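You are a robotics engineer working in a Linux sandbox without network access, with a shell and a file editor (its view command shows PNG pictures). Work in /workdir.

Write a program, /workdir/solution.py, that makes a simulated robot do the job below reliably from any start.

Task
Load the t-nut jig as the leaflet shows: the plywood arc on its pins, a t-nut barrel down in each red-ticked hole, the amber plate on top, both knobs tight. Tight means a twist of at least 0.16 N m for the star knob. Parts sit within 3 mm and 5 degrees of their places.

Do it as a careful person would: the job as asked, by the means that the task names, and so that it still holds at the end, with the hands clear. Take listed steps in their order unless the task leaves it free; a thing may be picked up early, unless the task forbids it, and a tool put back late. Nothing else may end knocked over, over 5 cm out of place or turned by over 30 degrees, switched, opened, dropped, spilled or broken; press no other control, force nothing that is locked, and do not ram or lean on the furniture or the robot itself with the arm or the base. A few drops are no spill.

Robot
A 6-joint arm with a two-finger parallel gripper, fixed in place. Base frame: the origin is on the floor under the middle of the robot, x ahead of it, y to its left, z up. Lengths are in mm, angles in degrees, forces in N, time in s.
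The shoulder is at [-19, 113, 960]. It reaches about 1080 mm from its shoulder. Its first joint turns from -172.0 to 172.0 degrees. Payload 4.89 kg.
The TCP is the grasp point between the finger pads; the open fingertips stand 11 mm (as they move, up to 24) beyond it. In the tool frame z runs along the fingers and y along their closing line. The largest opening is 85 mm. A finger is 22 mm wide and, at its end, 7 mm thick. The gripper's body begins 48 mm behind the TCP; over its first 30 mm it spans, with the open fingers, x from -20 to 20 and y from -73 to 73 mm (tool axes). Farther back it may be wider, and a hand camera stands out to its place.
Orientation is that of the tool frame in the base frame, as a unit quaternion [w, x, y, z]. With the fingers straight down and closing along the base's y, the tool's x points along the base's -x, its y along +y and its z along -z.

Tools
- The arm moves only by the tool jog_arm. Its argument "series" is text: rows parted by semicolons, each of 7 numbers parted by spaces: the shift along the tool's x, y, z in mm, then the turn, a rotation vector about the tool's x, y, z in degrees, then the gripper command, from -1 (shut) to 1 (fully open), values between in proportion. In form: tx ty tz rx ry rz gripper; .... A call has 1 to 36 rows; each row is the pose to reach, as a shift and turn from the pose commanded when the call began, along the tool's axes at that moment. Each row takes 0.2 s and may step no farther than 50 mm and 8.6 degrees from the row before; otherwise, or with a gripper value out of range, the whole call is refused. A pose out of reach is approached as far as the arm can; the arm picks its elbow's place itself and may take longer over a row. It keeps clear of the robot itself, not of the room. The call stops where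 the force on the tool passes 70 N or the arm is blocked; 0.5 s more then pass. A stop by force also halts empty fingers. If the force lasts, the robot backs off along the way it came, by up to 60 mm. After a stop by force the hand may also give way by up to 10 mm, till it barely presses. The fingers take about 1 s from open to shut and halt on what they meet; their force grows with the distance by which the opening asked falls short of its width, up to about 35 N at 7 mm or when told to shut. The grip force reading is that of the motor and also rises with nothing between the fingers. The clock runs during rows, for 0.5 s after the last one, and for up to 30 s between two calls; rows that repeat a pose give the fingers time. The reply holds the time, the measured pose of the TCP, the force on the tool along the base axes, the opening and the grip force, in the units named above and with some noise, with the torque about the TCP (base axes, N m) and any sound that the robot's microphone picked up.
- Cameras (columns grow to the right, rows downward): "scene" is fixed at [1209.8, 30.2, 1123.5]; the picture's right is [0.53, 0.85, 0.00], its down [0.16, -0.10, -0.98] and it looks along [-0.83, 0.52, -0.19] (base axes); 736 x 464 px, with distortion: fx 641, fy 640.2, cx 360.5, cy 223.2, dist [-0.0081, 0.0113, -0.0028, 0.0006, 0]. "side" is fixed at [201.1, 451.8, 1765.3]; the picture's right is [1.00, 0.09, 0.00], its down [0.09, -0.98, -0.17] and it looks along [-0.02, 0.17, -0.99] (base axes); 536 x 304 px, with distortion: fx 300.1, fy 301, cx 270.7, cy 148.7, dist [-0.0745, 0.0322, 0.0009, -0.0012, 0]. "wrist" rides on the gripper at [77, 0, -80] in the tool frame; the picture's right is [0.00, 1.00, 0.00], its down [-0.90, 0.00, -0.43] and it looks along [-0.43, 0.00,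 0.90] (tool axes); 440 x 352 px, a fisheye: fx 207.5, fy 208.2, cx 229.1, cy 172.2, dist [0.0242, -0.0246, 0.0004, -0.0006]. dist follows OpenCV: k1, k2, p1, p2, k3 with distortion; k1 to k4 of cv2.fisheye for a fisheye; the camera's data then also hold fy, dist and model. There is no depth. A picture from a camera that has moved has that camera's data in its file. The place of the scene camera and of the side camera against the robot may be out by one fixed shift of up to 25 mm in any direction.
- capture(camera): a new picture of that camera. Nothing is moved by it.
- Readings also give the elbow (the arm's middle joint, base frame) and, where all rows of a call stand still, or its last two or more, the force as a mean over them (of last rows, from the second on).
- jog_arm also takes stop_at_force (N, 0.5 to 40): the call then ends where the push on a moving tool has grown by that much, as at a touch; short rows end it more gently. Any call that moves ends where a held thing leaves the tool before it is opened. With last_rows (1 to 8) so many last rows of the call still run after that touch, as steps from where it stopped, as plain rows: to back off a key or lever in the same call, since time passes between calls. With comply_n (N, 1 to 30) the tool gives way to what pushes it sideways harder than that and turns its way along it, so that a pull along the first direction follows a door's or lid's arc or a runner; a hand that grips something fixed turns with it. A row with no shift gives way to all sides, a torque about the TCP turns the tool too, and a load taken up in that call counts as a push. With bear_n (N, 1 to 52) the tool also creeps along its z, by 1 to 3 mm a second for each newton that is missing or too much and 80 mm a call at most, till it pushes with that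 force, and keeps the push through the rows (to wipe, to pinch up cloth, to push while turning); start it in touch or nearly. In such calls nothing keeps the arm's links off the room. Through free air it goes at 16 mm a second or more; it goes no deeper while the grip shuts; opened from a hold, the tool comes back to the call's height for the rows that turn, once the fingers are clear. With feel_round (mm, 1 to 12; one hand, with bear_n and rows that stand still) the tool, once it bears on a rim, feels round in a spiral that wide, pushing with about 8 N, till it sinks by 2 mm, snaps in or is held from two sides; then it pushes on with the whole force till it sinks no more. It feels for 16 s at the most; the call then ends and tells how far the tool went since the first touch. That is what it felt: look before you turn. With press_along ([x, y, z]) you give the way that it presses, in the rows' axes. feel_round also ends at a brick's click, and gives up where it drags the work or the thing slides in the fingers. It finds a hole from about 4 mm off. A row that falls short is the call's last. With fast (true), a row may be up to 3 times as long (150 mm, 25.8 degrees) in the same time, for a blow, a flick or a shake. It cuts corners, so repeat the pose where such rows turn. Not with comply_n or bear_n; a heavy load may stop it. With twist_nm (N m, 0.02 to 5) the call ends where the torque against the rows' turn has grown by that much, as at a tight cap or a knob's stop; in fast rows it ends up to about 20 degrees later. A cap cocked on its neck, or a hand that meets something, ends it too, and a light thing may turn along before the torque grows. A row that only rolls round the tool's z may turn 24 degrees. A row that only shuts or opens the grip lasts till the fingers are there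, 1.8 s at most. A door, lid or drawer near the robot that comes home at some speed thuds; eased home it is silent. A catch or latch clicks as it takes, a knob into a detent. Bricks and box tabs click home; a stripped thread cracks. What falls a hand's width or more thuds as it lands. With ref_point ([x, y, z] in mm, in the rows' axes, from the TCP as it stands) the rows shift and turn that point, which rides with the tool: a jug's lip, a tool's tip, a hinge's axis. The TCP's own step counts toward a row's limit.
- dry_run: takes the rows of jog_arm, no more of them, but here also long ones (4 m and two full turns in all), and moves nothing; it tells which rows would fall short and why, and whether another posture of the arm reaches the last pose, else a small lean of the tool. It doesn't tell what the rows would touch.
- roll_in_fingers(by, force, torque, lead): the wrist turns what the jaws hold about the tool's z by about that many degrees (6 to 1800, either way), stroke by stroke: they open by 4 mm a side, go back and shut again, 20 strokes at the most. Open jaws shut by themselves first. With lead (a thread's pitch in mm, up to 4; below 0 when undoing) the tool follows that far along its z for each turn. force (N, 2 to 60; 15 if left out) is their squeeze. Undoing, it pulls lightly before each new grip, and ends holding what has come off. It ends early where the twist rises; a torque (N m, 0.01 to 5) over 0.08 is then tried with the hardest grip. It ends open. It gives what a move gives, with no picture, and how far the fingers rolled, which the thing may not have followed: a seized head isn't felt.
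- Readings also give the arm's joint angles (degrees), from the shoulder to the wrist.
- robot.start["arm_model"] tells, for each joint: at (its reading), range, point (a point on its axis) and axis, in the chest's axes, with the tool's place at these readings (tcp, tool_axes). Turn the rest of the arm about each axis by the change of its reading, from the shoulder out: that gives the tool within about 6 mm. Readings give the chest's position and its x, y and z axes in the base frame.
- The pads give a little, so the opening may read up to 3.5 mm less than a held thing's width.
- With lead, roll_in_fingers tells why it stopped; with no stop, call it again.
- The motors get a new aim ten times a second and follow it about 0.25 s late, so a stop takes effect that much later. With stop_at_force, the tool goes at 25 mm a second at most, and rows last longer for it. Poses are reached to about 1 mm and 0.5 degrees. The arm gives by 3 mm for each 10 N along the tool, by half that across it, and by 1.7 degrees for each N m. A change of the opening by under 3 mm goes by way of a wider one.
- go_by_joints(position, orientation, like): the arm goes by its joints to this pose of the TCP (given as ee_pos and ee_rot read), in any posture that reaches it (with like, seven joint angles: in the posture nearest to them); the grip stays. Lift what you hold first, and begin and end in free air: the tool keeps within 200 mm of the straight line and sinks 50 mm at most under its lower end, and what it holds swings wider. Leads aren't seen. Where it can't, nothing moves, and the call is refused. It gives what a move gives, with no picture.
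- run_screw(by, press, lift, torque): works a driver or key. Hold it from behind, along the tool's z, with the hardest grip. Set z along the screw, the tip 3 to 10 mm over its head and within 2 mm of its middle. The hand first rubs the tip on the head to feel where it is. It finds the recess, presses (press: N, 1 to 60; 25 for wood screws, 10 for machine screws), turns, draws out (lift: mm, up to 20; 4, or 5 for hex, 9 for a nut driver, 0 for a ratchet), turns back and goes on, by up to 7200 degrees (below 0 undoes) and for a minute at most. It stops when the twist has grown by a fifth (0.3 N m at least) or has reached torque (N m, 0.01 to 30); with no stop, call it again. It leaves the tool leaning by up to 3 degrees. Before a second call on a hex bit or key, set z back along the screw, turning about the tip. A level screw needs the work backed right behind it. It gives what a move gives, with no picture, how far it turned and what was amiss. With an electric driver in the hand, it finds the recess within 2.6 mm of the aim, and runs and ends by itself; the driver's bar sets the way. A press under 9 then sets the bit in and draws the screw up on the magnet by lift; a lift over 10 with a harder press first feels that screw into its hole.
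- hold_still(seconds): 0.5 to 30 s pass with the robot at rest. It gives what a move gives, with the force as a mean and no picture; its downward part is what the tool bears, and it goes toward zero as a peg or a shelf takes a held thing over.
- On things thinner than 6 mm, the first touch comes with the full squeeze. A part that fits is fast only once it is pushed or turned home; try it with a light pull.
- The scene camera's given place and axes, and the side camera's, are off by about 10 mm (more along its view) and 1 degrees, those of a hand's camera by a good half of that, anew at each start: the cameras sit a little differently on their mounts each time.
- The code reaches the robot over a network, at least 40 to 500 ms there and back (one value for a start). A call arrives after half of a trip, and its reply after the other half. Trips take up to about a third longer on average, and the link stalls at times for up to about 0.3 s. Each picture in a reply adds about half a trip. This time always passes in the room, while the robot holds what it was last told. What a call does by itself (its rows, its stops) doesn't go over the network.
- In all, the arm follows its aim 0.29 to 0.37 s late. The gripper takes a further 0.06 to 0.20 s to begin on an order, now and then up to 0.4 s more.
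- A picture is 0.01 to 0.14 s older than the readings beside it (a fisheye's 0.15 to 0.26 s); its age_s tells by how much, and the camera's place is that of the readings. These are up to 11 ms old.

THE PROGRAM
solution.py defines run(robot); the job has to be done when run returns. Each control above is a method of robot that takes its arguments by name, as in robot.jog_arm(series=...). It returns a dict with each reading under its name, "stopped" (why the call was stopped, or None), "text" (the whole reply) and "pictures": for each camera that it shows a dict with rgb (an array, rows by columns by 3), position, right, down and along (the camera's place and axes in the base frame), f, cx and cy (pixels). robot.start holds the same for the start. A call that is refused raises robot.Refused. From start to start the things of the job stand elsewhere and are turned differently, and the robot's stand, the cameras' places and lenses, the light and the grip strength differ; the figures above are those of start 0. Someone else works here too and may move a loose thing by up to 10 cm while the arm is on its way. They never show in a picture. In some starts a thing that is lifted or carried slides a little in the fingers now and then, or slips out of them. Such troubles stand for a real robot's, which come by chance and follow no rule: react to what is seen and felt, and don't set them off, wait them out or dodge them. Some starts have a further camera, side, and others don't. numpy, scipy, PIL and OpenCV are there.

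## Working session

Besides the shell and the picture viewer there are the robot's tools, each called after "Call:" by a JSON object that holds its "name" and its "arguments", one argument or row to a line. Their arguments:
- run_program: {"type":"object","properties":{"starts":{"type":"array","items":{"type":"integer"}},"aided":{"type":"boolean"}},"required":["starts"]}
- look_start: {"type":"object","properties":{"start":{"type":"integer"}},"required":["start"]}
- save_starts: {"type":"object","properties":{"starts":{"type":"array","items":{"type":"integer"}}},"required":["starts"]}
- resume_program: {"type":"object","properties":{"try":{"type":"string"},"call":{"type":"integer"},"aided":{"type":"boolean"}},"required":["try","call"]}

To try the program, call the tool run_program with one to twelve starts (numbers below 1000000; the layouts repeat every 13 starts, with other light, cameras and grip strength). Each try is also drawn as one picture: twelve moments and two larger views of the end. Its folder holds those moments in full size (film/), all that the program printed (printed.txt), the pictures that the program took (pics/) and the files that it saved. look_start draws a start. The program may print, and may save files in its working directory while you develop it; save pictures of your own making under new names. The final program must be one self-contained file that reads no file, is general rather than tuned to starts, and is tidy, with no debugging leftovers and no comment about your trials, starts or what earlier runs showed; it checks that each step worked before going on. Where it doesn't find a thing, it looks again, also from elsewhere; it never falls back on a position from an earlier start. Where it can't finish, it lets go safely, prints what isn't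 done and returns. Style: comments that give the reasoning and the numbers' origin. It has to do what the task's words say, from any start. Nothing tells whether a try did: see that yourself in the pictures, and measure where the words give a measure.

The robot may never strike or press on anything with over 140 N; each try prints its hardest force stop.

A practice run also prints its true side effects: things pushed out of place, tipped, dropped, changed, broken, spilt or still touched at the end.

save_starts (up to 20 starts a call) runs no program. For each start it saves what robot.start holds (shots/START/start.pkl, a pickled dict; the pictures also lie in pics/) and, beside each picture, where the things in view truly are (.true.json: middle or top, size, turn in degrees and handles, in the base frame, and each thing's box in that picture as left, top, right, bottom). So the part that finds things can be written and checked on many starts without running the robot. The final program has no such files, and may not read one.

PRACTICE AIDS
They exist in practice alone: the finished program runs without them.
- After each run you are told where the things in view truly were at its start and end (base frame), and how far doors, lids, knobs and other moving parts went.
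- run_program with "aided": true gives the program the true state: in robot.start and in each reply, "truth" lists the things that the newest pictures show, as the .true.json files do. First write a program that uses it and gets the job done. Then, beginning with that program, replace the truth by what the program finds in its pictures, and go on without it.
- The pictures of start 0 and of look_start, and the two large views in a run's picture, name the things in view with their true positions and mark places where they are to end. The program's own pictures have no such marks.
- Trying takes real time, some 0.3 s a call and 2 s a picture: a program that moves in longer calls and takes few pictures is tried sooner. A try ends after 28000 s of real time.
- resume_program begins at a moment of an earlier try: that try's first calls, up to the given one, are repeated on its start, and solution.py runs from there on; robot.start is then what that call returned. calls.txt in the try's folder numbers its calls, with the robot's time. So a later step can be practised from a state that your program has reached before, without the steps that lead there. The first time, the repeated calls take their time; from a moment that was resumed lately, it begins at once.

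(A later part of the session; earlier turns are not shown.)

```bash
cd /workdir; cat parts/40_fit.py parts/50_survey.py
```

```text
# ------------------------------------------------------------------------------------------------ measuring a part
# A sighting says: the part's point p lies level with the seen place q along the direction m. An edge gives one
# sighting, a hole two. The part's pose is then the one that fits all sightings from all pictures.

def directions(vectors):
    return vectors / np.linalg.norm(vectors, axis=-1, keepdims=True)


def adjust(pose, expected, slack, sightings):
    """The pose that fits the sightings, and their errors in mm. `slack` is how far (mm and degrees, along the part's
    own axes) it may be from the expected pose."""
    points, places, normals, is_edge = (np.concatenate(column) for column in zip(*sightings))

    def errors(values):
        # Blur moves every edge the same little way inward or outward; the last value takes that up.
        return ((expected.nudged(values[:6])(points) - places) * normals).sum(axis=1) + values[6] * is_edge

    def misfit(values):
        scaled = errors(values) / 0.3
        return np.r_[np.sign(scaled) * np.sqrt(np.log1p(scaled ** 2)), values / np.r_[slack, 0.3]]

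    change = expected.inverse().times(pose)
    values = least_squares(misfit, np.r_[change.origin, rotvec(change.axes), 0.0]).x
    return expected.nudged(values[:6]), errors(values)


def sight_edges(view, pose, points, normals, step_of, reach):
    """Sightings of the strongest edge within reach of each of these points; `step_of` rates a change of colour."""
    places, outward = pose(points), normals @ pose.axes.T
    offsets = np.arange(-reach - 1.2, reach + 1.3, 0.2)
    colour, seen = view.sample(places[:, None] + offsets[:, None] * outward[:, None])
    slope = ndimage.gaussian_filter1d(colour, 3.0, axis=1, order=1) / 0.2
    best = step_of(slope)[:, 6:-6].argmax(axis=1) + 6
    found = places + offsets[best, None] * outward
    across = directions(np.cross(np.cross(pose.axes[:, 2], outward), found - view.camera.origin))
    across *= np.sign((across * outward).sum(axis=1))[:, None]
    # Grain alone makes slopes of up to 0.015 a mm. A best place at the end of the search is no edge either.
    good = (step_of(slope)[np.arange(len(best)), best] > 0.025) & (best > 6) & (best < len(offsets) - 7)
    visible = seen.all(axis=1)
    good &= visible
    return (points[good], found[good], across[good], np.ones(good.sum())), int(visible.sum())


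def silhouette(view, pose, outline, normals, low, high):
    """The outline of an upright prism as a camera sees it: the lower edge of sides that face it, else the upper."""
    facing = ((pose.local(view.camera.origin) - outline) * normals).sum(axis=1) > 0
    return outline + np.where(facing, low, high)[:, None] * UP, normals


def trace(views, pose, contour, step_of, slack, reaches):
    """Fits a part's contour to the edges in the pictures. Returns its pose and the share of the contour that fits."""
    expected, share = pose, 0.0
    for reach in reaches:
        results = [sight_edges(view, pose, *contour(view, pose), step_of, reach) for view in views]
        visible = sum(count for _, count in results)
        if sum(len(sightings[0]) for sightings, _ in results) < 10:
            return pose, 0.0
        pose, errors = adjust(pose, expected, slack, [sightings for sightings, _ in results])
        share = (np.abs(errors) < 0.6).sum() / visible
    return pose, share


def fit_arc(views, pose, slack, reaches=(5.0, 2.0)):
    """The arc's pose from its holes, and the share of the holes in sight that fit it.

    The holes are sought in the red channel, where the ticks beside them hardly show."""
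    expected, share = pose, 0.0
    for reach in reaches:
        sightings, visible = [], 0
        for view, hole in itertools.product(views, ARC_HOLES):
            middle, contrast = spot(view, Pose(pose(hole), pose.axes), HOLE_RADIUS, lambda colour: -colour[..., 0], reach)
            visible += middle is not None
            if contrast > 0.2:
                ray = directions(middle - view.camera.origin)
                across = directions(np.cross(ray, pose.axes[:, 0]))
                sightings.append((np.array([hole] * 2), np.array([middle] * 2), np.array([across, np.cross(ray, across)]), np.zeros(2)))
        if len(sightings) < 6:
            return pose, 0.0
        pose, errors = adjust(pose, expected, slack, sightings)
        share = (np.hypot(errors[::2], errors[1::2]) < 0.7).sum() / visible
    return pose, share


def ticked_holes(views, arc):
    """The holes with a red line on either side. The lines run along the arc, out to 18 mm from the hole."""
    ticked = []
    for hole, angle in zip(NUT_HOLES, HOLE_ANGLES):
        line = hole + np.outer([-15, -12, -9, 9, 12, 15], unit(-angle))
        steps = []
        for view in views:
            (on, seen), (outer, _), (inner, _) = (view.sample(arc(line + side * unit(90 - angle))) for side in (0, 4.5, -4.5))
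            steps += list((redness(on) - np.minimum(redness(outer), redness(inner)))[seen])
        if steps and np.median(steps) > 0.15:
            ticked.append(hole)
    return ticked


def plate_contour(view, pose):
    (length, width), points, normals = PLATE_SIZE, [], []
    for side in (-1, 1):
        points += [(x, side * width / 2, 0) for x in np.linspace(-length / 2 + 5, length / 2 - 5, 33)]
        points += [(side * length / 2, y, 0) for y in np.linspace(-width / 2 + 4, width / 2 - 4, 14)]
        normals += [(0, side, 0)] * 33 + [(side, 0, 0)] * 14
    return silhouette(view, pose, np.array(points, float), np.array(normals, float), 0.0, PLATE_THICK - 1.0)


def fit_plate(views, pose, slack, reaches=(5.0, 2.5, 1.5)):
    """Whatever lies under the amber plate looks warmer through it."""
    return trace(views, pose, plate_contour, lambda slope: -warmth(slope), slack, reaches)


def knob_contour(view, pose):
    angles = np.radians(np.arange(0, 360, 7.5))
    radial = np.stack([np.cos(angles), np.sin(angles), 0 * angles], 1)
    radii, lobes = 15.6 + 1.6 * np.cos(6 * angles), 6 * 1.6 * np.sin(6 * angles)
    normals = directions(radial * radii[:, None] + np.cross(UP, radial) * lobes[:, None])
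    return silhouette(view, pose, radial * radii[:, None], normals, KNOB_HEIGHT - 12.5, KNOB_HEIGHT - 1.5)


def fit_knob(views, pose, slack, reaches=(5.0, 2.5, 1.5)):
    """The black head has a sheen, but is always poorer in blue than the bench. Its lobes' turn is found by trial."""
    def step_of(slope):
        return slope[..., 2]

    fits = [trace(views, pose.nudged([0, 0, 0, 0, 0, yaw]), knob_contour, step_of, slack, reaches) for yaw in (0, 20, 40)]
    return max(fits, key=lambda fit: fit[1])


def any_step(slope):
    return np.linalg.norm(slope, axis=-1) / np.sqrt(3)


def flange_contour(view, pose):
    radial = circle(1.0, 36)
    rim, normals = silhouette(view, pose, FLANGE_RADIUS * radial, radial, NUT_HEIGHT - FLANGE_THICK, NUT_HEIGHT)
    return np.vstack([rim, circle(BORE_RADIUS, 18, NUT_HEIGHT)]), np.vstack([normals, -circle(1.0, 18)])


def fit_flange(views, pose, slack, reaches=(2.0, 1.2)):
    """A nut that shows its flange's face. Steel mirrors the room, so its edges may step either way."""
    return trace(views, pose, flange_contour, any_step, slack, reaches)


def nut_edges(camera):
    """The edges of a nut that a camera at this place (in the nut's frame) sees: points 2 mm apart, and their tangents."""
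    ring, small = circle(1.0, 34), circle(1.0, 12)
    side = directions(np.cross(UP, camera)) * BARREL_RADIUS
    barrel = np.array([k * side + z * UP for k in (-1, 1) for z in np.arange(1.0, NUT_HEIGHT - 3, 2.0)])
    points = [FLANGE_RADIUS * ring + (NUT_HEIGHT - FLANGE_THICK / 2) * UP, barrel]
    tangents = [np.cross(UP, ring), np.tile(UP, (len(barrel), 1))]
    if camera[2] > NUT_HEIGHT:
        far = small[small @ camera > 0]
        points += [BORE_RADIUS * small + NUT_HEIGHT * UP, BARREL_RADIUS * far]
        tangents += [np.cross(UP, small), np.cross(UP, far)]
    else:
        points += [BARREL_RADIUS * small]
        tangents += [np.cross(UP, small)]
    points, tangents = np.vstack(points), np.vstack(tangents)
    # What lies below the flange is hidden where the line of sight passes through it.
    share = (NUT_HEIGHT - points[:, 2:]) / (camera[2] - points[:, 2:])
    crossing = points + share * (camera - points)
    hidden = (camera[2] > NUT_HEIGHT) & (points[:, 2] < NUT_HEIGHT - 2) & (np.hypot(crossing[:, 0], crossing[:, 1]) < FLANGE_RADIUS)
    return points[~hidden], tangents[~hidden]


def nut_pose(place, tilt, bearing):
    """A nut at rest with its middle over `place`, tilted so that its barrel points to this bearing."""
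    axes = turn('z', bearing) @ turn('y', -tilt)
    middle = {0: NUT_HEIGHT / 2, TIPPED: 7.0, 180: NUT_HEIGHT / 2}[tilt]
    return Pose(place + middle * UP - axes[:, 2] * NUT_HEIGHT / 2, axes)


def nut_scores(views, pose, shifts):
    """For each shift of a nut at this pose, the length in mm of its contour that lies on edges, as a mean of the views."""
    total = np.zeros(len(shifts))
    for view in views:
        camera = pose.local(view.camera.origin)
        points, tangents = nut_edges(camera)
        sight = directions(camera - NUT_HEIGHT * UP)
        lengths = 2.0 * np.linalg.norm(np.cross(tangents, sight), axis=1)
        # Seen from its side, both halves of the flange's rim fall on one line, which must not count twice.
        lengths[points[:, 2] > NUT_HEIGHT - 2] *= 0.5 + 0.5 * ramp(abs(sight[2]), 0.05, 0.3)
        dx, dy = directions(view.project(pose(points + 0.1 * tangents)) - view.project(pose(points))).T
        edges = view.edges(view.project(pose(points) + shifts[:, None]))
        total += (edges[..., 0] * (dy * dy - dx * dx) - edges[..., 1] * 2 * dx * dy) @ lengths
    return total / len(views)


def fit_nut(views, place, reach):
    """The nut near a place on some level surface: its pose, its tilt (upright, tipped or flange down) and its score."""
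    offsets = np.arange(-reach, reach + 0.1, 1.25)
    shifts = np.array([(x, y, 0) for x in offsets for y in offsets if np.hypot(x, y) <= reach])
    trials = []
    for tilt, bearing in [(0, 0), (180, 0)] + [(TIPPED, bearing) for bearing in range(0, 360, 15)]:
        scores = nut_scores(views, nut_pose(place, tilt, bearing), shifts)
        trials.append((scores.max(), tilt, np.r_[shifts[scores.argmax(), :2], bearing / 8]))
    fits = []
    for _, tilt, values in sorted(trials, key=lambda trial: -trial[0])[:5]:
        def pose_of(values):        # 8 degrees of bearing move the rim about as far as a mm of shift
            return nut_pose(place + np.r_[values[:2], 0], tilt, 8 * values[2] * (tilt == TIPPED))

        best = minimize(lambda values: -nut_scores(views, pose_of(values), np.zeros((1, 3)))[0], values, method='Nelder-Mead',
                        options={'initial_simplex': values + 0.7 * np.vstack([np.zeros(3), np.eye(3)]), 'xatol': 0.05, 'fatol': 0.05})
        fits.append((pose_of(best.x), tilt, -best.fun))
    return max(fits, key=lambda fit: fit[2])


# ------------------------------------------------------------------------------------------------ surveying the bench

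def disc(radius):
    """A round stencil; the radius is in cells."""
    size = 2 * int(round(radius)) + 1
    return cv2.getStructuringElement(cv2.MORPH_ELLIPSE, (size, size))


def grown(mask, radius):
    return cv2.dilate(mask.astype(np.uint8), disc(radius)) > 0


def opened(mask, radius):
    return cv2.morphologyEx(mask.astype(np.uint8), cv2.MORPH_OPEN, disc(radius)) > 0


class Survey:
    """The bench as seen from above, blended from several pictures, and the places where parts seem to lie.

    Colours count from the blue bench's own. In warmth, steel, the knobs and the leaflets lie about 0.25 above it,
    and wood and amber 0.45 or more."""

    def __init__(self, views, jig):
        self.views, self.jig = views, jig
        self.grid = grid = Grid(jig, (-420, 600), (-330, 300), 1.5)
        colours, weights = self.layers(10.0)
        self.seen = weights.sum(axis=0) > 0
        mosaic = self.blend(colours, weights)
        middle = (np.abs(grid.x) < 330) & (grid.y > -250) & (grid.y < 100) & self.seen
        self.bench_warmth = np.percentile(warmth(mosaic)[middle], 35)
        self.warm = warmth(mosaic) - self.bench_warmth
        self.bare = opened(self.seen & (self.warm < 0.15) & (greenness(mosaic) < np.median(greenness(mosaic)[middle]) + 0.1), 3)
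        self.light = mosaic.mean(axis=-1) - np.median(mosaic.mean(axis=-1)[middle & self.bare])
        wide = opened(self.bare, 10)
        self.on_bench = (grid.x > grid.x[wide].min() - 10) & (grid.y > grid.y[wide].min() - 10)   # with its wooden edge

    def layers(self, z):
        """Each picture's colours at this height, and its weight: the nearer and the steeper, the more."""
        points, colours, weights = self.grid.points(z), [], []
        for view in self.views:
            colour, seen = view.sample(points)
            ray = view.camera.origin - points
            colours.append(colour)
            weights.append(seen * (300 * ray[..., 2] / (ray ** 2).sum(axis=-1)) ** 4)
        return np.array(colours), np.array(weights, np.float32)

    @staticmethod
    def blend(values, weights):
        weights = weights.reshape(weights.shape + (1,) * (values.ndim - weights.ndim))
        return (values * weights).sum(axis=0) / (weights.sum(axis=0) + 1e-12)

    def shape(self, image, outline, period, taken):
        """The best match for a shape, at half the resolution, outside the outlines that are taken."""
        for other in taken:
            image = image * ~self.grid.mask(other, 3)
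        coarse = Grid(self.jig, self.grid.x[0, [0, -1]], self.grid.y[[0, -1], 0], 2 * self.grid.cell)
        image = cv2.GaussianBlur((image * self.on_bench).astype(np.float32), None, 1.0)[::2, ::2]
        middle = (outline.min(axis=0) + outline.max(axis=0)) / 2
        contrast, pose = coarse.match(image, outline - middle, period, rim=8, step=3)
        return contrast, Pose(pose(-middle), pose.axes)

    def arc(self):
        """The arc is the one part that is both warm and much lighter than the bench."""
        return self.shape(ramp(self.warm, 0.2, 0.4) * ramp(self.light, 0.05, 0.25), arc_outline(), 360, [])

    def slab(self, size, taken):
        return self.shape(ramp(self.warm, 0.12, 0.35), rectangle(size), 180, taken)

    def peaks(self, image, least, spacing):
        image, found = image.copy(), []
        while image.max() > least and len(found) < 12:
            row, column = np.unravel_index(image.argmax(), image.shape)
            found.append((self.grid.place(row, column), float(image[row, column])))
            image[np.hypot(self.grid.x - self.grid.x[row, column], self.grid.y - self.grid.y[row, column]) < spacing] = 0
        return found

    def knobs(self, allowed):
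        """Dark discs, warmer than a shadow on the bench but less warm than wood."""
        colours, weights = self.layers(KNOB_HEIGHT - 6)
        colour = self.blend(colours, weights)
        blue = colour[..., 2] - np.median(colour[..., 2][self.bare & self.on_bench])
        warm = warmth(colour) - self.bench_warmth
        dark = ramp(-blue, 0.3, 0.55) * ramp(warm, 0.06, 0.14) * ramp(warm, 0.6, 0.45) * allowed
        inner = disc(13 / self.grid.cell).astype(np.float32)
        return self.peaks(cv2.filter2D(dark.astype(np.float32), -1, inner / inner.sum()), 0.7, 30)

    def nuts(self, allowed):
        """Spots full of fine edges. A tipped nut mirrors the bench and shows by little else."""
        points, cell, densities = self.grid.points(10.0), self.grid.cell, []
        colours, weights = self.layers(10.0)
        stencil = disc(FLANGE_RADIUS / cell + 1).astype(np.float32)
        for view, colour, weight in zip(self.views, colours, weights):
            usable = allowed & (weight > 0) & ~grown(warmth(colour) - self.bench_warmth > 0.42, 3 / cell)
            edges = np.linalg.norm(view.edges(view.project(points)), axis=-1) * usable
            share = cv2.filter2D(usable.astype(np.float32), -1, stencil / stencil.sum())
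            densities.append(cv2.filter2D(edges, -1, stencil / stencil.sum()) / np.sqrt(np.maximum(share, 0.5)))
        return self.peaks(cv2.GaussianBlur(self.blend(np.array(densities), weights), None, 2.0), 0.12, 21)

    def other_heights(self, taken):
        """How high the things that are no part of the job may stand, cell by cell.

        A leaflet leans back by 30 degrees, so it rises by 1.8 mm for each mm behind its foot. The same slope, from a
        20 mm edge on all sides, covers a board with what stands on it."""
        grid, cell = self.grid, self.grid.cell
        strange = ~self.bare & self.on_bench & self.seen
        for outline in taken:
            strange &= ~grid.mask(outline, 10)
        other = grown(opened(strange, 23 / cell), 9 / cell) & strange       # what is wider than a knob, corners and all
        heights = other * (20 + 1.8 * cell * ndimage.distance_transform_edt(other))
        behind = np.maximum.accumulate(opened(other & (grid.y > 90), 15 / cell), axis=0)
        return np.minimum(np.maximum(heights, behind * (10 + 1.8 * cell * np.cumsum(behind, axis=0))), HIGH - BENCH_GUESS - 70)
```

```bash
cd /workdir; cat dev/base.py dev/logger.py dev/t3.py dev/f2.py
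```

```text
import pickle,sys,glob,os,time
sys.path.insert(0,'/workdir/dev'); from mont import mont
src=''.join(open(f).read() for f in sorted(glob.glob('/workdir/parts/*.py'))); exec(compile(src,'parts','exec'))
np.set_printoptions(suppress=True,linewidth=170,precision=2)
def load(d):
    out=[]
    with open(d+'/log.pkls','rb') as f:
        while True:
            try: out.append(pickle.load(f))
            except EOFError: return out
def view_of(e,mount=None):
    if mount is None: mount=e['state'].get('mount',np.zeros(6))
    v=View(e['pic'],mount); w,x,y,z=e['rot']; v.tool=Pose(e['pos'],Rotation.from_quat([x,y,z,w]).as_matrix())
    for box in hand_boxes(min(e['w'],85)): v.hide(v.tool(corners(box)),2)
    return v
def srgb(c): return np.clip(np.exp(c)-8,0,255).astype(np.uint8)[...,::-1].copy()
class Fake:
    def __init__(s,n): s.start=pickle.load(open(f'/workdir/shots/{n}/start.pkl','rb'))


# ---- dev only: records pictures and truth
import pickle, time
np.set_printoptions(suppress=True,linewidth=170,precision=2)
LOG=[]; TAG=['']; T0=time.time()
class Spy:
    def __init__(s,robot): s._r=robot; s.last=robot.start; s.truth=robot.start.get('truth'); s.n=0
    def __getattr__(s,k):
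        f=getattr(s._r,k)
        if not callable(f) or k=='Refused': return f
        def g(**kw):
            r=f(**kw); s.n+=1
            if k=='capture':
                s.truth=r.get('truth'); pic=r['pictures'][kw['camera']]
                e=dict(tag=TAG[0],call=s.n,pos=s.last['ee_pos'],rot=s.last['ee_rot'],w=s.last['gripper_width'],pic=pic,truth=s.truth,cam=kw['camera'],state=dict(STATE))
                LOG.append(e)
                with open('log.pkls','ab') as fh: pickle.dump(e,fh)
            elif 'ee_pos' in r: s.last=r
            return r
        return g
STATE={}
def run(robot):
    robot=Spy(robot); arm=Arm(robot); eye=Eye(arm); TAG[0]='find'
    jig=eye.find_jig(); STATE.update(mount=eye.mount,jig=(jig.origin,jig.yaw))
    print('jig',jig.origin,round(jig.yaw,2),eye.mount)
    known={}
    TAG[0]='survey'
    for x,y in [(-270,-240),(-270,0),(-60,0),(-60,-240),(150,-240),(150,0),(350,0),(350,-240)]:
        try: eye.look_from(jig((x,y,270)),hand_pose(jig.yaw-90,-8))
        except Trouble as e: print('survey',x,y,e)
        for t in robot.truth: known[t['name'],tuple(t['centre'])]=t
    things=sorted(known.values(),key=lambda t:jig.local(t['centre'])[0])
    for t in things:
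        n=t['name']; c=np.array(t['centre']); 
        if n=='long t-nut' or n=='star knob': offs=[(0,0,170),(-55,-45,170),(55,-45,170)] if n!='star knob' else [(0,0,180),(0,-77,180)]
        elif 'arc' in n: offs=[(-50,-20,180),(50,-20,180)]
        elif 'amber' in n: offs=[(-90,-20,180),(90,-20,180)]
        else: continue
        TAG[0]=n+' %d %d'%tuple(c[:2])
        for o in offs:
            p=jig.local(c)*[1,1,0]+o; p[1]=min(p[1],40 if p[0]>-250 else 150)
            far=np.hypot(*c[:2])>880
            try: eye.look_from(jig(p),hand_pose(jig.yaw-90,-20*far))
            except Trouble as e: print(n,e)
    print('real',time.time()-T0)
exec(open('/workdir/dev/base.py').read())
ims=[]
for d in sys.argv[2:]:
    L=load(d); jig=level(*L[-1]['state']['jig']); V=[view_of(e) for e in L if e['tag']=='survey'][:8]
    T=list({tuple(t['centre']):t for e in [e for e in L if e['tag']=='survey'][:8] for t in e['truth']}.values())
    def near(p,n): return min(apart(p,t['centre']) for t in T if n in t['name'])
    t0=time.time(); S=Survey(V,jig); base=jig(rectangle(BASE_SIZE))
    ca,arc=S.arc(); taken=[base,arc(arc_outline())]
    cp,plate=S.slab(PLATE_SIZE,taken); taken.append(plate(rectangle(PLATE_SIZE)))
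    cb,board=S.slab(BOARD_SIZE,taken); taken.append(board(rectangle(BOARD_SIZE)))
    H=S.other_heights(taken); allowed=S.on_bench&~grown(H>0,5)
    for o in taken: allowed&=~S.grid.mask(o,1)
    K=S.knobs(allowed)
    for k,_ in K: allowed&=~S.grid.mask(k+circle(24))
    N=S.nuts(allowed)
    print(d[-7:],'%.1fs arc %.2f e%.0f plate %.2f e%.0f board %.2f %s'%(time.time()-t0,ca,near(arc([0,3,0]),'arc'),cp,near(plate.origin,'amber'),cb,jig.local(board.origin)[:2]),'K',' '.join('%.2f/%.0f'%(s,near(p,'knob')) for p,s in K),'N',' '.join('%.2f/%.0f'%(s,near(p,'long')) for p,s in N))
    im=srgb(S.blend(*S.layers(10.)))
    for h in range(5,260,50): cv2.drawContours(im,cv2.findContours((H>h).astype(np.uint8),cv2.RETR_LIST,cv2.CHAIN_APPROX_NONE)[0],-1,(255,0,255),1)
    cv2.drawContours(im,cv2.findContours(S.on_bench.astype(np.uint8),cv2.RETR_LIST,cv2.CHAIN_APPROX_NONE)[0],-1,(255,255,0),1)
    for o in taken: cv2.polylines(im,[np.round(S.grid.cells(o)).astype(np.int32)],True,(0,255,0))
    for p,s in K: cv2.circle(im,tuple(np.round(S.grid.cells(p)).astype(int)),14,(255,255,255),1)
    for i,(p,s) in enumerate(N): cv2.circle(im,tuple(np.round(S.grid.cells(p)).astype(int)),10,(0,0,255) if i<6 else (0,255,255),1)
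    ims.append(im[::-1])
mont(ims,sys.argv[1],3,0.85)
```

View /workdir/v/lay.png

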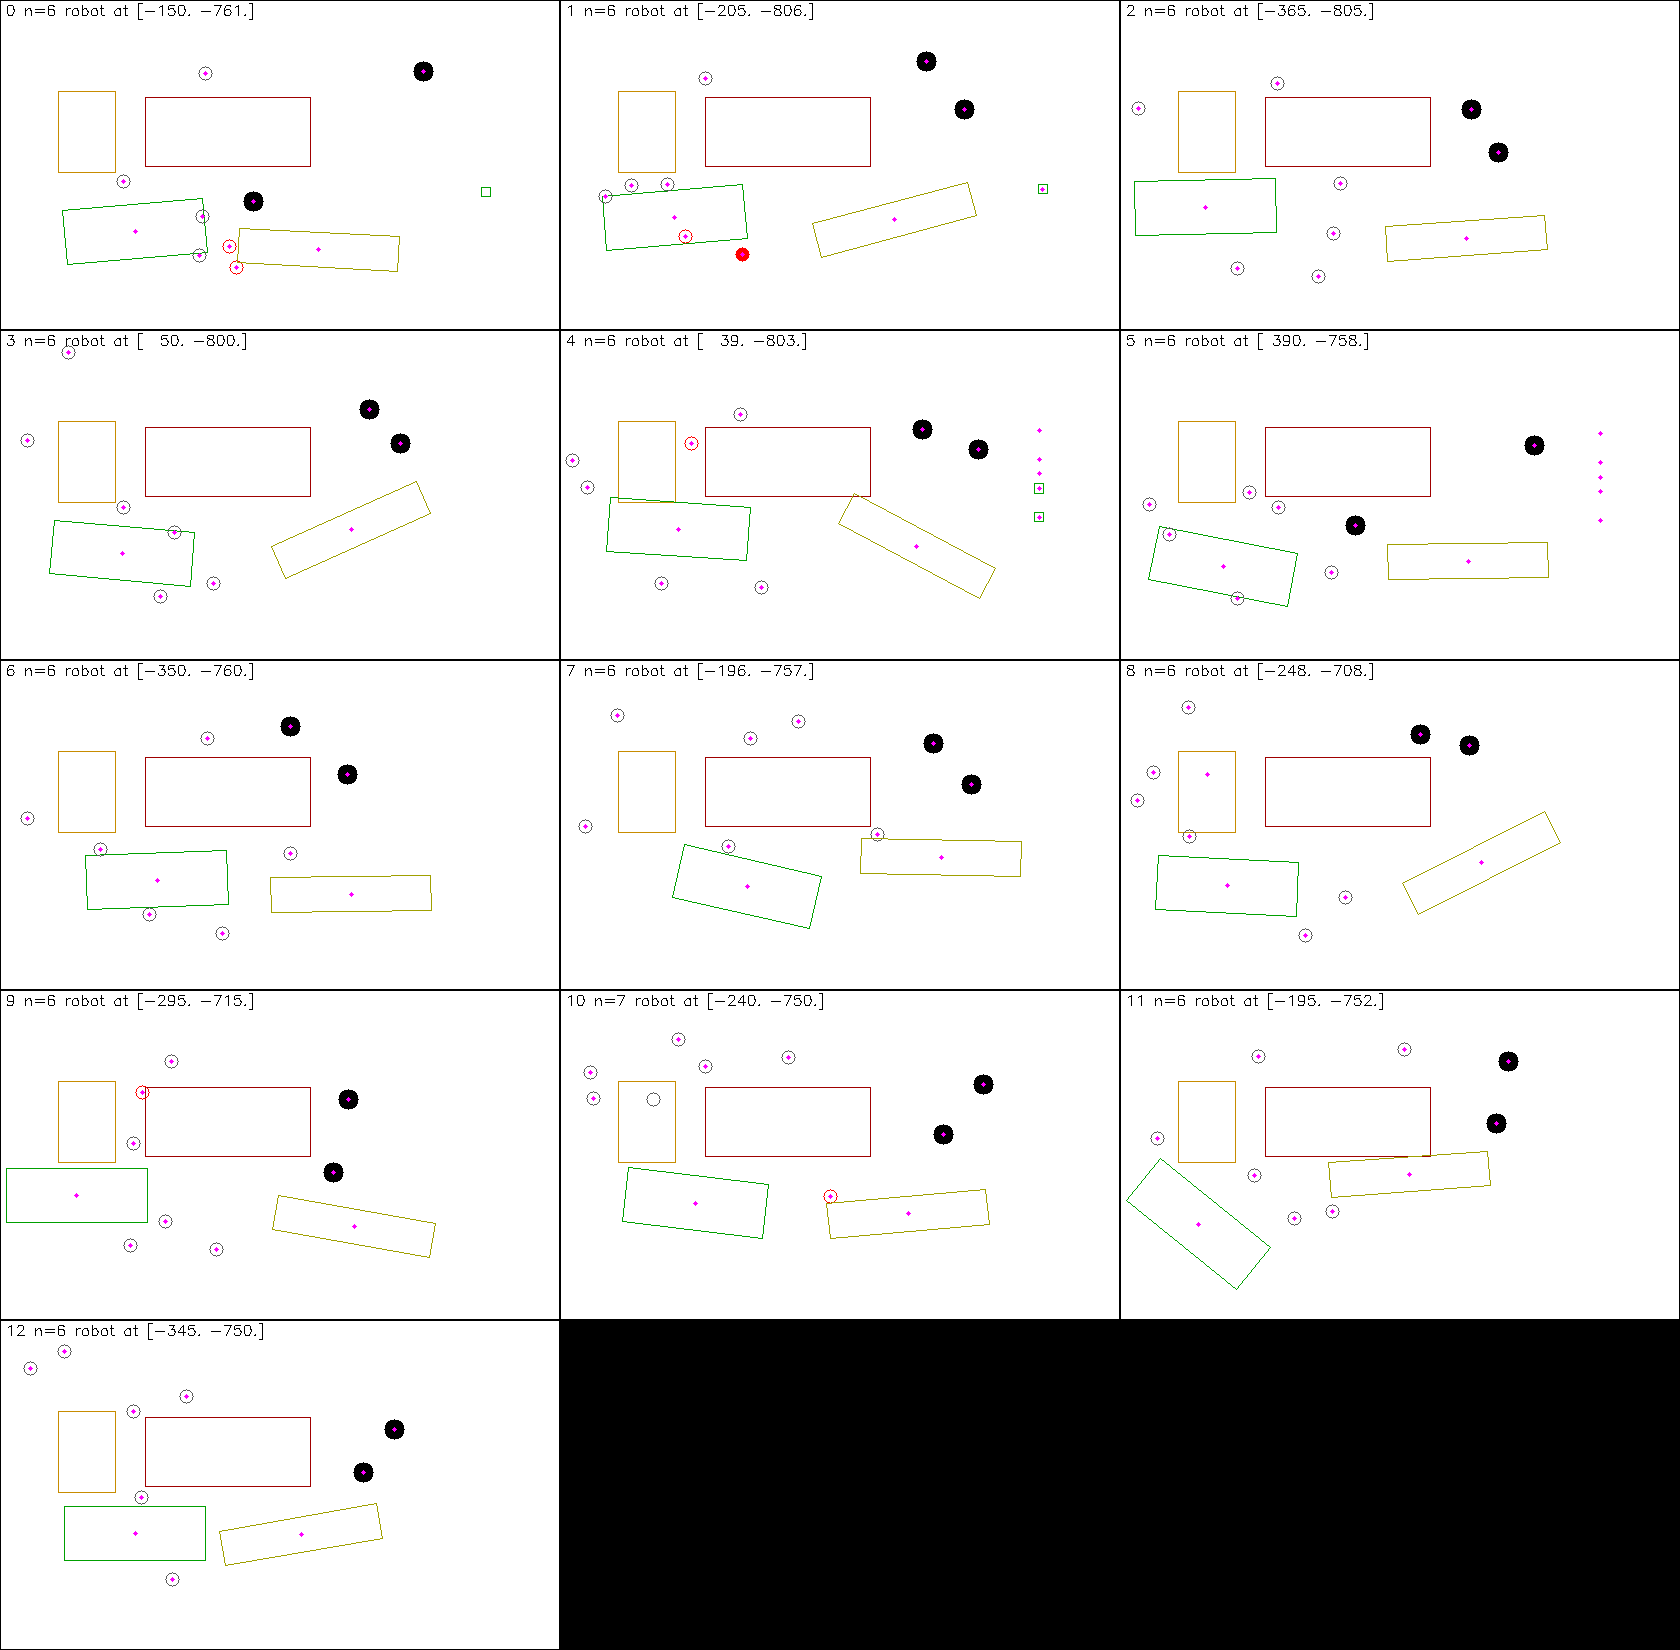

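View /workdir/start0/pics/000_scene.png

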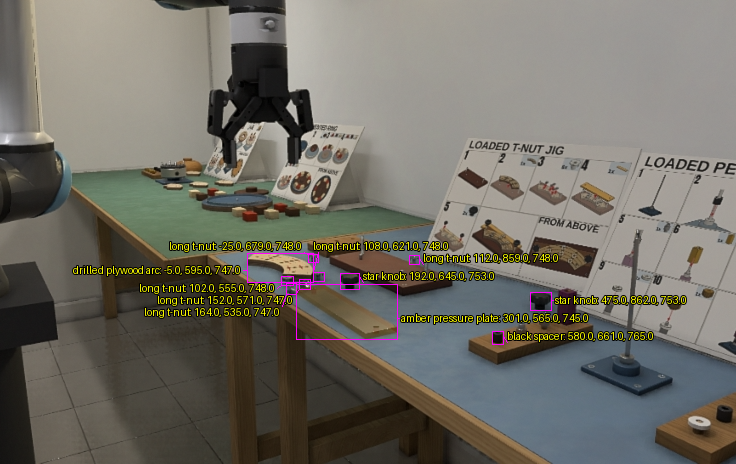

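```bash
cd /workdir; sed -i 's/allowed=S.on_bench&~grown(H>0,5)/allowed=S.on_bench\&~grown(H>0,5)\&(S.grid.x<480)/' dev/f2.py; time python3 dev/f2.py v/sv.png runs/011_start0 runs/012_start1[4-9] runs/012_start2[0-5]; cat dev/t1.py
```

```text
_start0 12.7s arc 0.77 e1 plate 0.89 e1 board 0.81 [-234.   27.] K 1.00/2 1.00/1 N 0.34/1 0.31/2 0.31/1 0.30/5 0.30/1 0.28/4 0.24/386 0.23/348 0.19/151 0.18/82 0.18/83 0.17/131
start14 9.1s arc 0.75 e3 plate 0.89 e3 board 0.78 [-234.   27.] K 1.00/1 1.00/1 N 0.35/1 0.33/1 0.33/6 0.32/4 0.32/1 0.31/0 0.20/19 0.19/603 0.18/21 0.17/44 0.17/151 0.17/102
start15 8.6s arc 0.77 e3 plate 0.91 e2 board 0.77 [-234.   27.] K 1.00/1 0.99/1 N 0.32/1 0.32/2 0.30/1 0.29/1 0.29/1 0.24/4 0.18/508 0.18/23 0.16/88 0.16/486 0.16/20 0.16/43
start16 7.5s arc 0.77 e2 plate 0.86 e3 board 0.79 [-234.   27.] K 1.00/1 1.00/1 N 0.39/3 0.36/2 0.32/1 0.31/2 0.29/1 0.28/1 0.18/66 0.17/549 0.17/83 0.17/65 0.17/109 0.16/18
start17 8.3s arc 0.69 e5 plate 0.86 e2 board 0.81 [-234.   27.] K 1.00/2 1.00/2 0.71/374 N 0.32/3 0.30/1 0.29/1 0.26/3 0.25/4 0.24/4 0.20/117 0.19/18 0.19/129 0.18/64 0.18/74 0.17/67
start18 8.3s arc 0.78 e3 plate 0.90 e1 board 0.67 [-237.   30.] K 1.00/1 1.00/2 N 0.33/2 0.33/2 0.32/1 0.32/1 0.30/1 0.27/1 0.18/123 0.18/20 0.17/20 0.17/177 0.16/162 0.16/46
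start19 8.0s arc 0.63 e3 plate 0.91 e1 board 0.79 [-234.   27.] K 1.00/0 1.00/2 N 0.33/2 0.32/2 0.31/2 0.31/1 0.31/0 0.29/1 0.17/19 0.17/132 0.17/22 0.17/157 0.17/139 0.16/307
start20 8.9s arc 0.75 e3 plate 0.89 e2 board 0.79 [-234.   27.] K 1.00/1 1.00/2 N 0.36/2 0.35/2 0.35/2 0.32/4 0.31/1 0.30/5 0.19/23 0.18/18 0.18/23 0.17/104 0.17/326 0.16/124
start21 10.6s arc 0.76 e5 plate 0.86 e1 board 0.79 [-234.   27.] K 1.00/1 1.00/3 N 0.36/2 0.35/4 0.34/2 0.33/2 0.24/4 0.24/3 0.20/111 0.20/18 0.19/118 0.18/109 0.18/134 0.17/127
start22 8.1s arc 0.73 e1 plate 0.90 e1 board 0.77 [-234.   27.] K 1.00/1 1.00/1 N 0.34/2 0.33/1 0.31/2 0.31/1 0.30/1 0.29/2 0.16/101 0.16/62 0.16/82 0.15/130 0.15/527 0.14/22
start23 8.4s arc 0.77 e3 plate 0.88 e1 board 0.77 [-234.   27.] K 1.00/1 1.00/1 N 0.33/2 0.33/1 0.32/2 0.31/2 0.29/1 0.23/2 0.18/136 0.17/117 0.16/70 0.15/241 0.15/154 0.14/20
start24 7.8s arc 0.75 e3 plate 0.72 e2 board 0.77 [-234.   27.] K 1.00/1 1.00/2 N 0.35/3 0.34/2 0.33/2 0.33/1 0.33/2 0.33/2 0.16/140 0.16/116 0.16/82 0.15/22 0.15/146 0.15/19
start25 9.1s arc 0.72 e1 plate 0.88 e1 board 0.81 [-234.   27.] K 1.00/1 1.00/2 N 0.37/2 0.35/2 0.34/1 0.33/1 0.31/2 0.28/1 0.19/98 0.19/132 0.18/21 0.18/77 0.18/22 0.18/66
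B=np.array([150.2,760.68,0])
def hole(col,k):
    a=np.radians(22.5*col); r=119.1+12.67*k
    return B+[r*np.sin(a),r*np.cos(a)-119.1,0]
def run(robot):
    T=time.time()
    a=Arm(robot); D=hand_pose
    def fine(p,R):
        s='   fine %s %s'%(a.tcp-p-[0,0,8],rotvec(R.T@a.axes))
        for dz in (4,2,0):
            a.ease(p+[0,0,dz],R); s+=' | %s %s'%(a.tcp-p-[0,0,dz],rotvec(R.T@a.axes))
        print(s)
    n=unit(95.5); g=np.array([-3.93,591.57,0])+19*n
    a.move(g+[0,0,900],D(5.5)); a.move(g+[0,0,790],opening=72); a.move(g+[0,0,769.8],step=10); fine(g+[0,0,761.8],D(5.5))
    a.grip(0); show(a,'grip'); 
    a.move(g+[0,0,850],step=20,settle=True); shot(a,'arc lift','arc')
    t=B+[0,19,0]
    a.move(t+[0,0,850],D(0)); a.move(t+[0,0,761.8+18+15+8]); fine(t+[0,0,761.8+18+15],D(0)); shot(a,'arc over','arc')
    a.ease(t+[0,0,761.8+18-1],D(0),step=2,comply_n=3,stop_at_force=12); show(a,'down'); shot(a,'arc down','arc')
    a.grip(70); a.move(a.aim+[0,0,80],step=20,settle=True); shot(a,'arc left','arc')
    for nut,yaw,(c,k) in (([-25,679],0,(0,3)),([108,621],-90,(0,1)),([102,555],0,(1,0))):
        p=np.array(nut+[0.]); a.move(p+[0,0,860],D(yaw),opening=32); a.move(p+[0,0,783]); fine(p+[0,0,775],D(yaw))
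        a.grip(0); show(a,'grip'); a.move(p+[0,0,860],step=20,settle=True); shot(a,'nut lift','t-nut',p)
        h=hole(c,k); R=D(-90-22.5*c); a.move(h+[0,0,860],R); a.move(h+[0,0,775+33+10]); fine(h+[0,0,775+33+2],R); shot(a,'nut over','t-nut',h)
        a.ease(h+[0,0,775+33-12],R,step=1.5,comply_n=2,stop_at_force=8); show(a,'down'); shot(a,'nut down','t-nut',h)
        a.grip(30); a.move(a.aim+[0,0,60],step=20,settle=True); shot(a,'nut left','t-nut',h)
    p=np.array([301,565,0.]); a.move(p+[0,0,870],D(-3),opening=72); a.move(p+[0,0,769.5]); fine(p+[0,0,761.5],D(-3)); a.grip(0); show(a,'grip'); shot(a,'plate grip','plate')
    a.move(p+[0,0,880],step=20,settle=True); shot(a,'plate lift','plate')
    t=B+[0,12,0]; a.move(t+[0,0,880],D(0)); a.move(t+[0,0,761.5+60+11]); fine(t+[0,0,761.5+63],D(0)); shot(a,'plate over','plate')
    a.ease(t+[0,0,761.5+33],D(0),step=2,comply_n=3,stop_at_force=12); show(a,'down'); shot(a,'plate down','plate')
    a.grip(70); a.move(a.aim+[0,0,80],step=20,settle=True); shot(a,'plate left','plate')
    p=np.array([192,645,0.]); a.move(p+[0,0,880],D(-135),opening=48); a.move(p+[0,0,785]); fine(p+[0,0,777],D(-135)); a.grip(0); show(a,'grip')
    a.move(p+[0,0,880],step=20,settle=True); shot(a,'knob lift','knob',p)
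    t=B+[116,12,0]; a.move(t+[0,0,880],D(-90)); a.move(t+[0,0,777+60+11]); fine(t+[0,0,777+63],D(-90)); shot(a,'knob over','knob',t)
    a.ease(t+[0,0,777+45],D(-90),step=1.5,comply_n=3,stop_at_force=8); show(a,'down'); shot(a,'knob down','knob',t)
    print('real',time.time()-T)
    for k in range(5):
        r=a.read(robot.roll_in_fingers(by=1800,force=20,torque=0.3,lead=1.25)); show(a,'rolled'); print(r['text'].split('chest axes')[1][52:]); shot(a,'knob rolled','knob',t)
        if r['stopped']: break
    print('real',time.time()-T)
real	2m7.463s
user	1m50.460s
sys	0m13.259s
```

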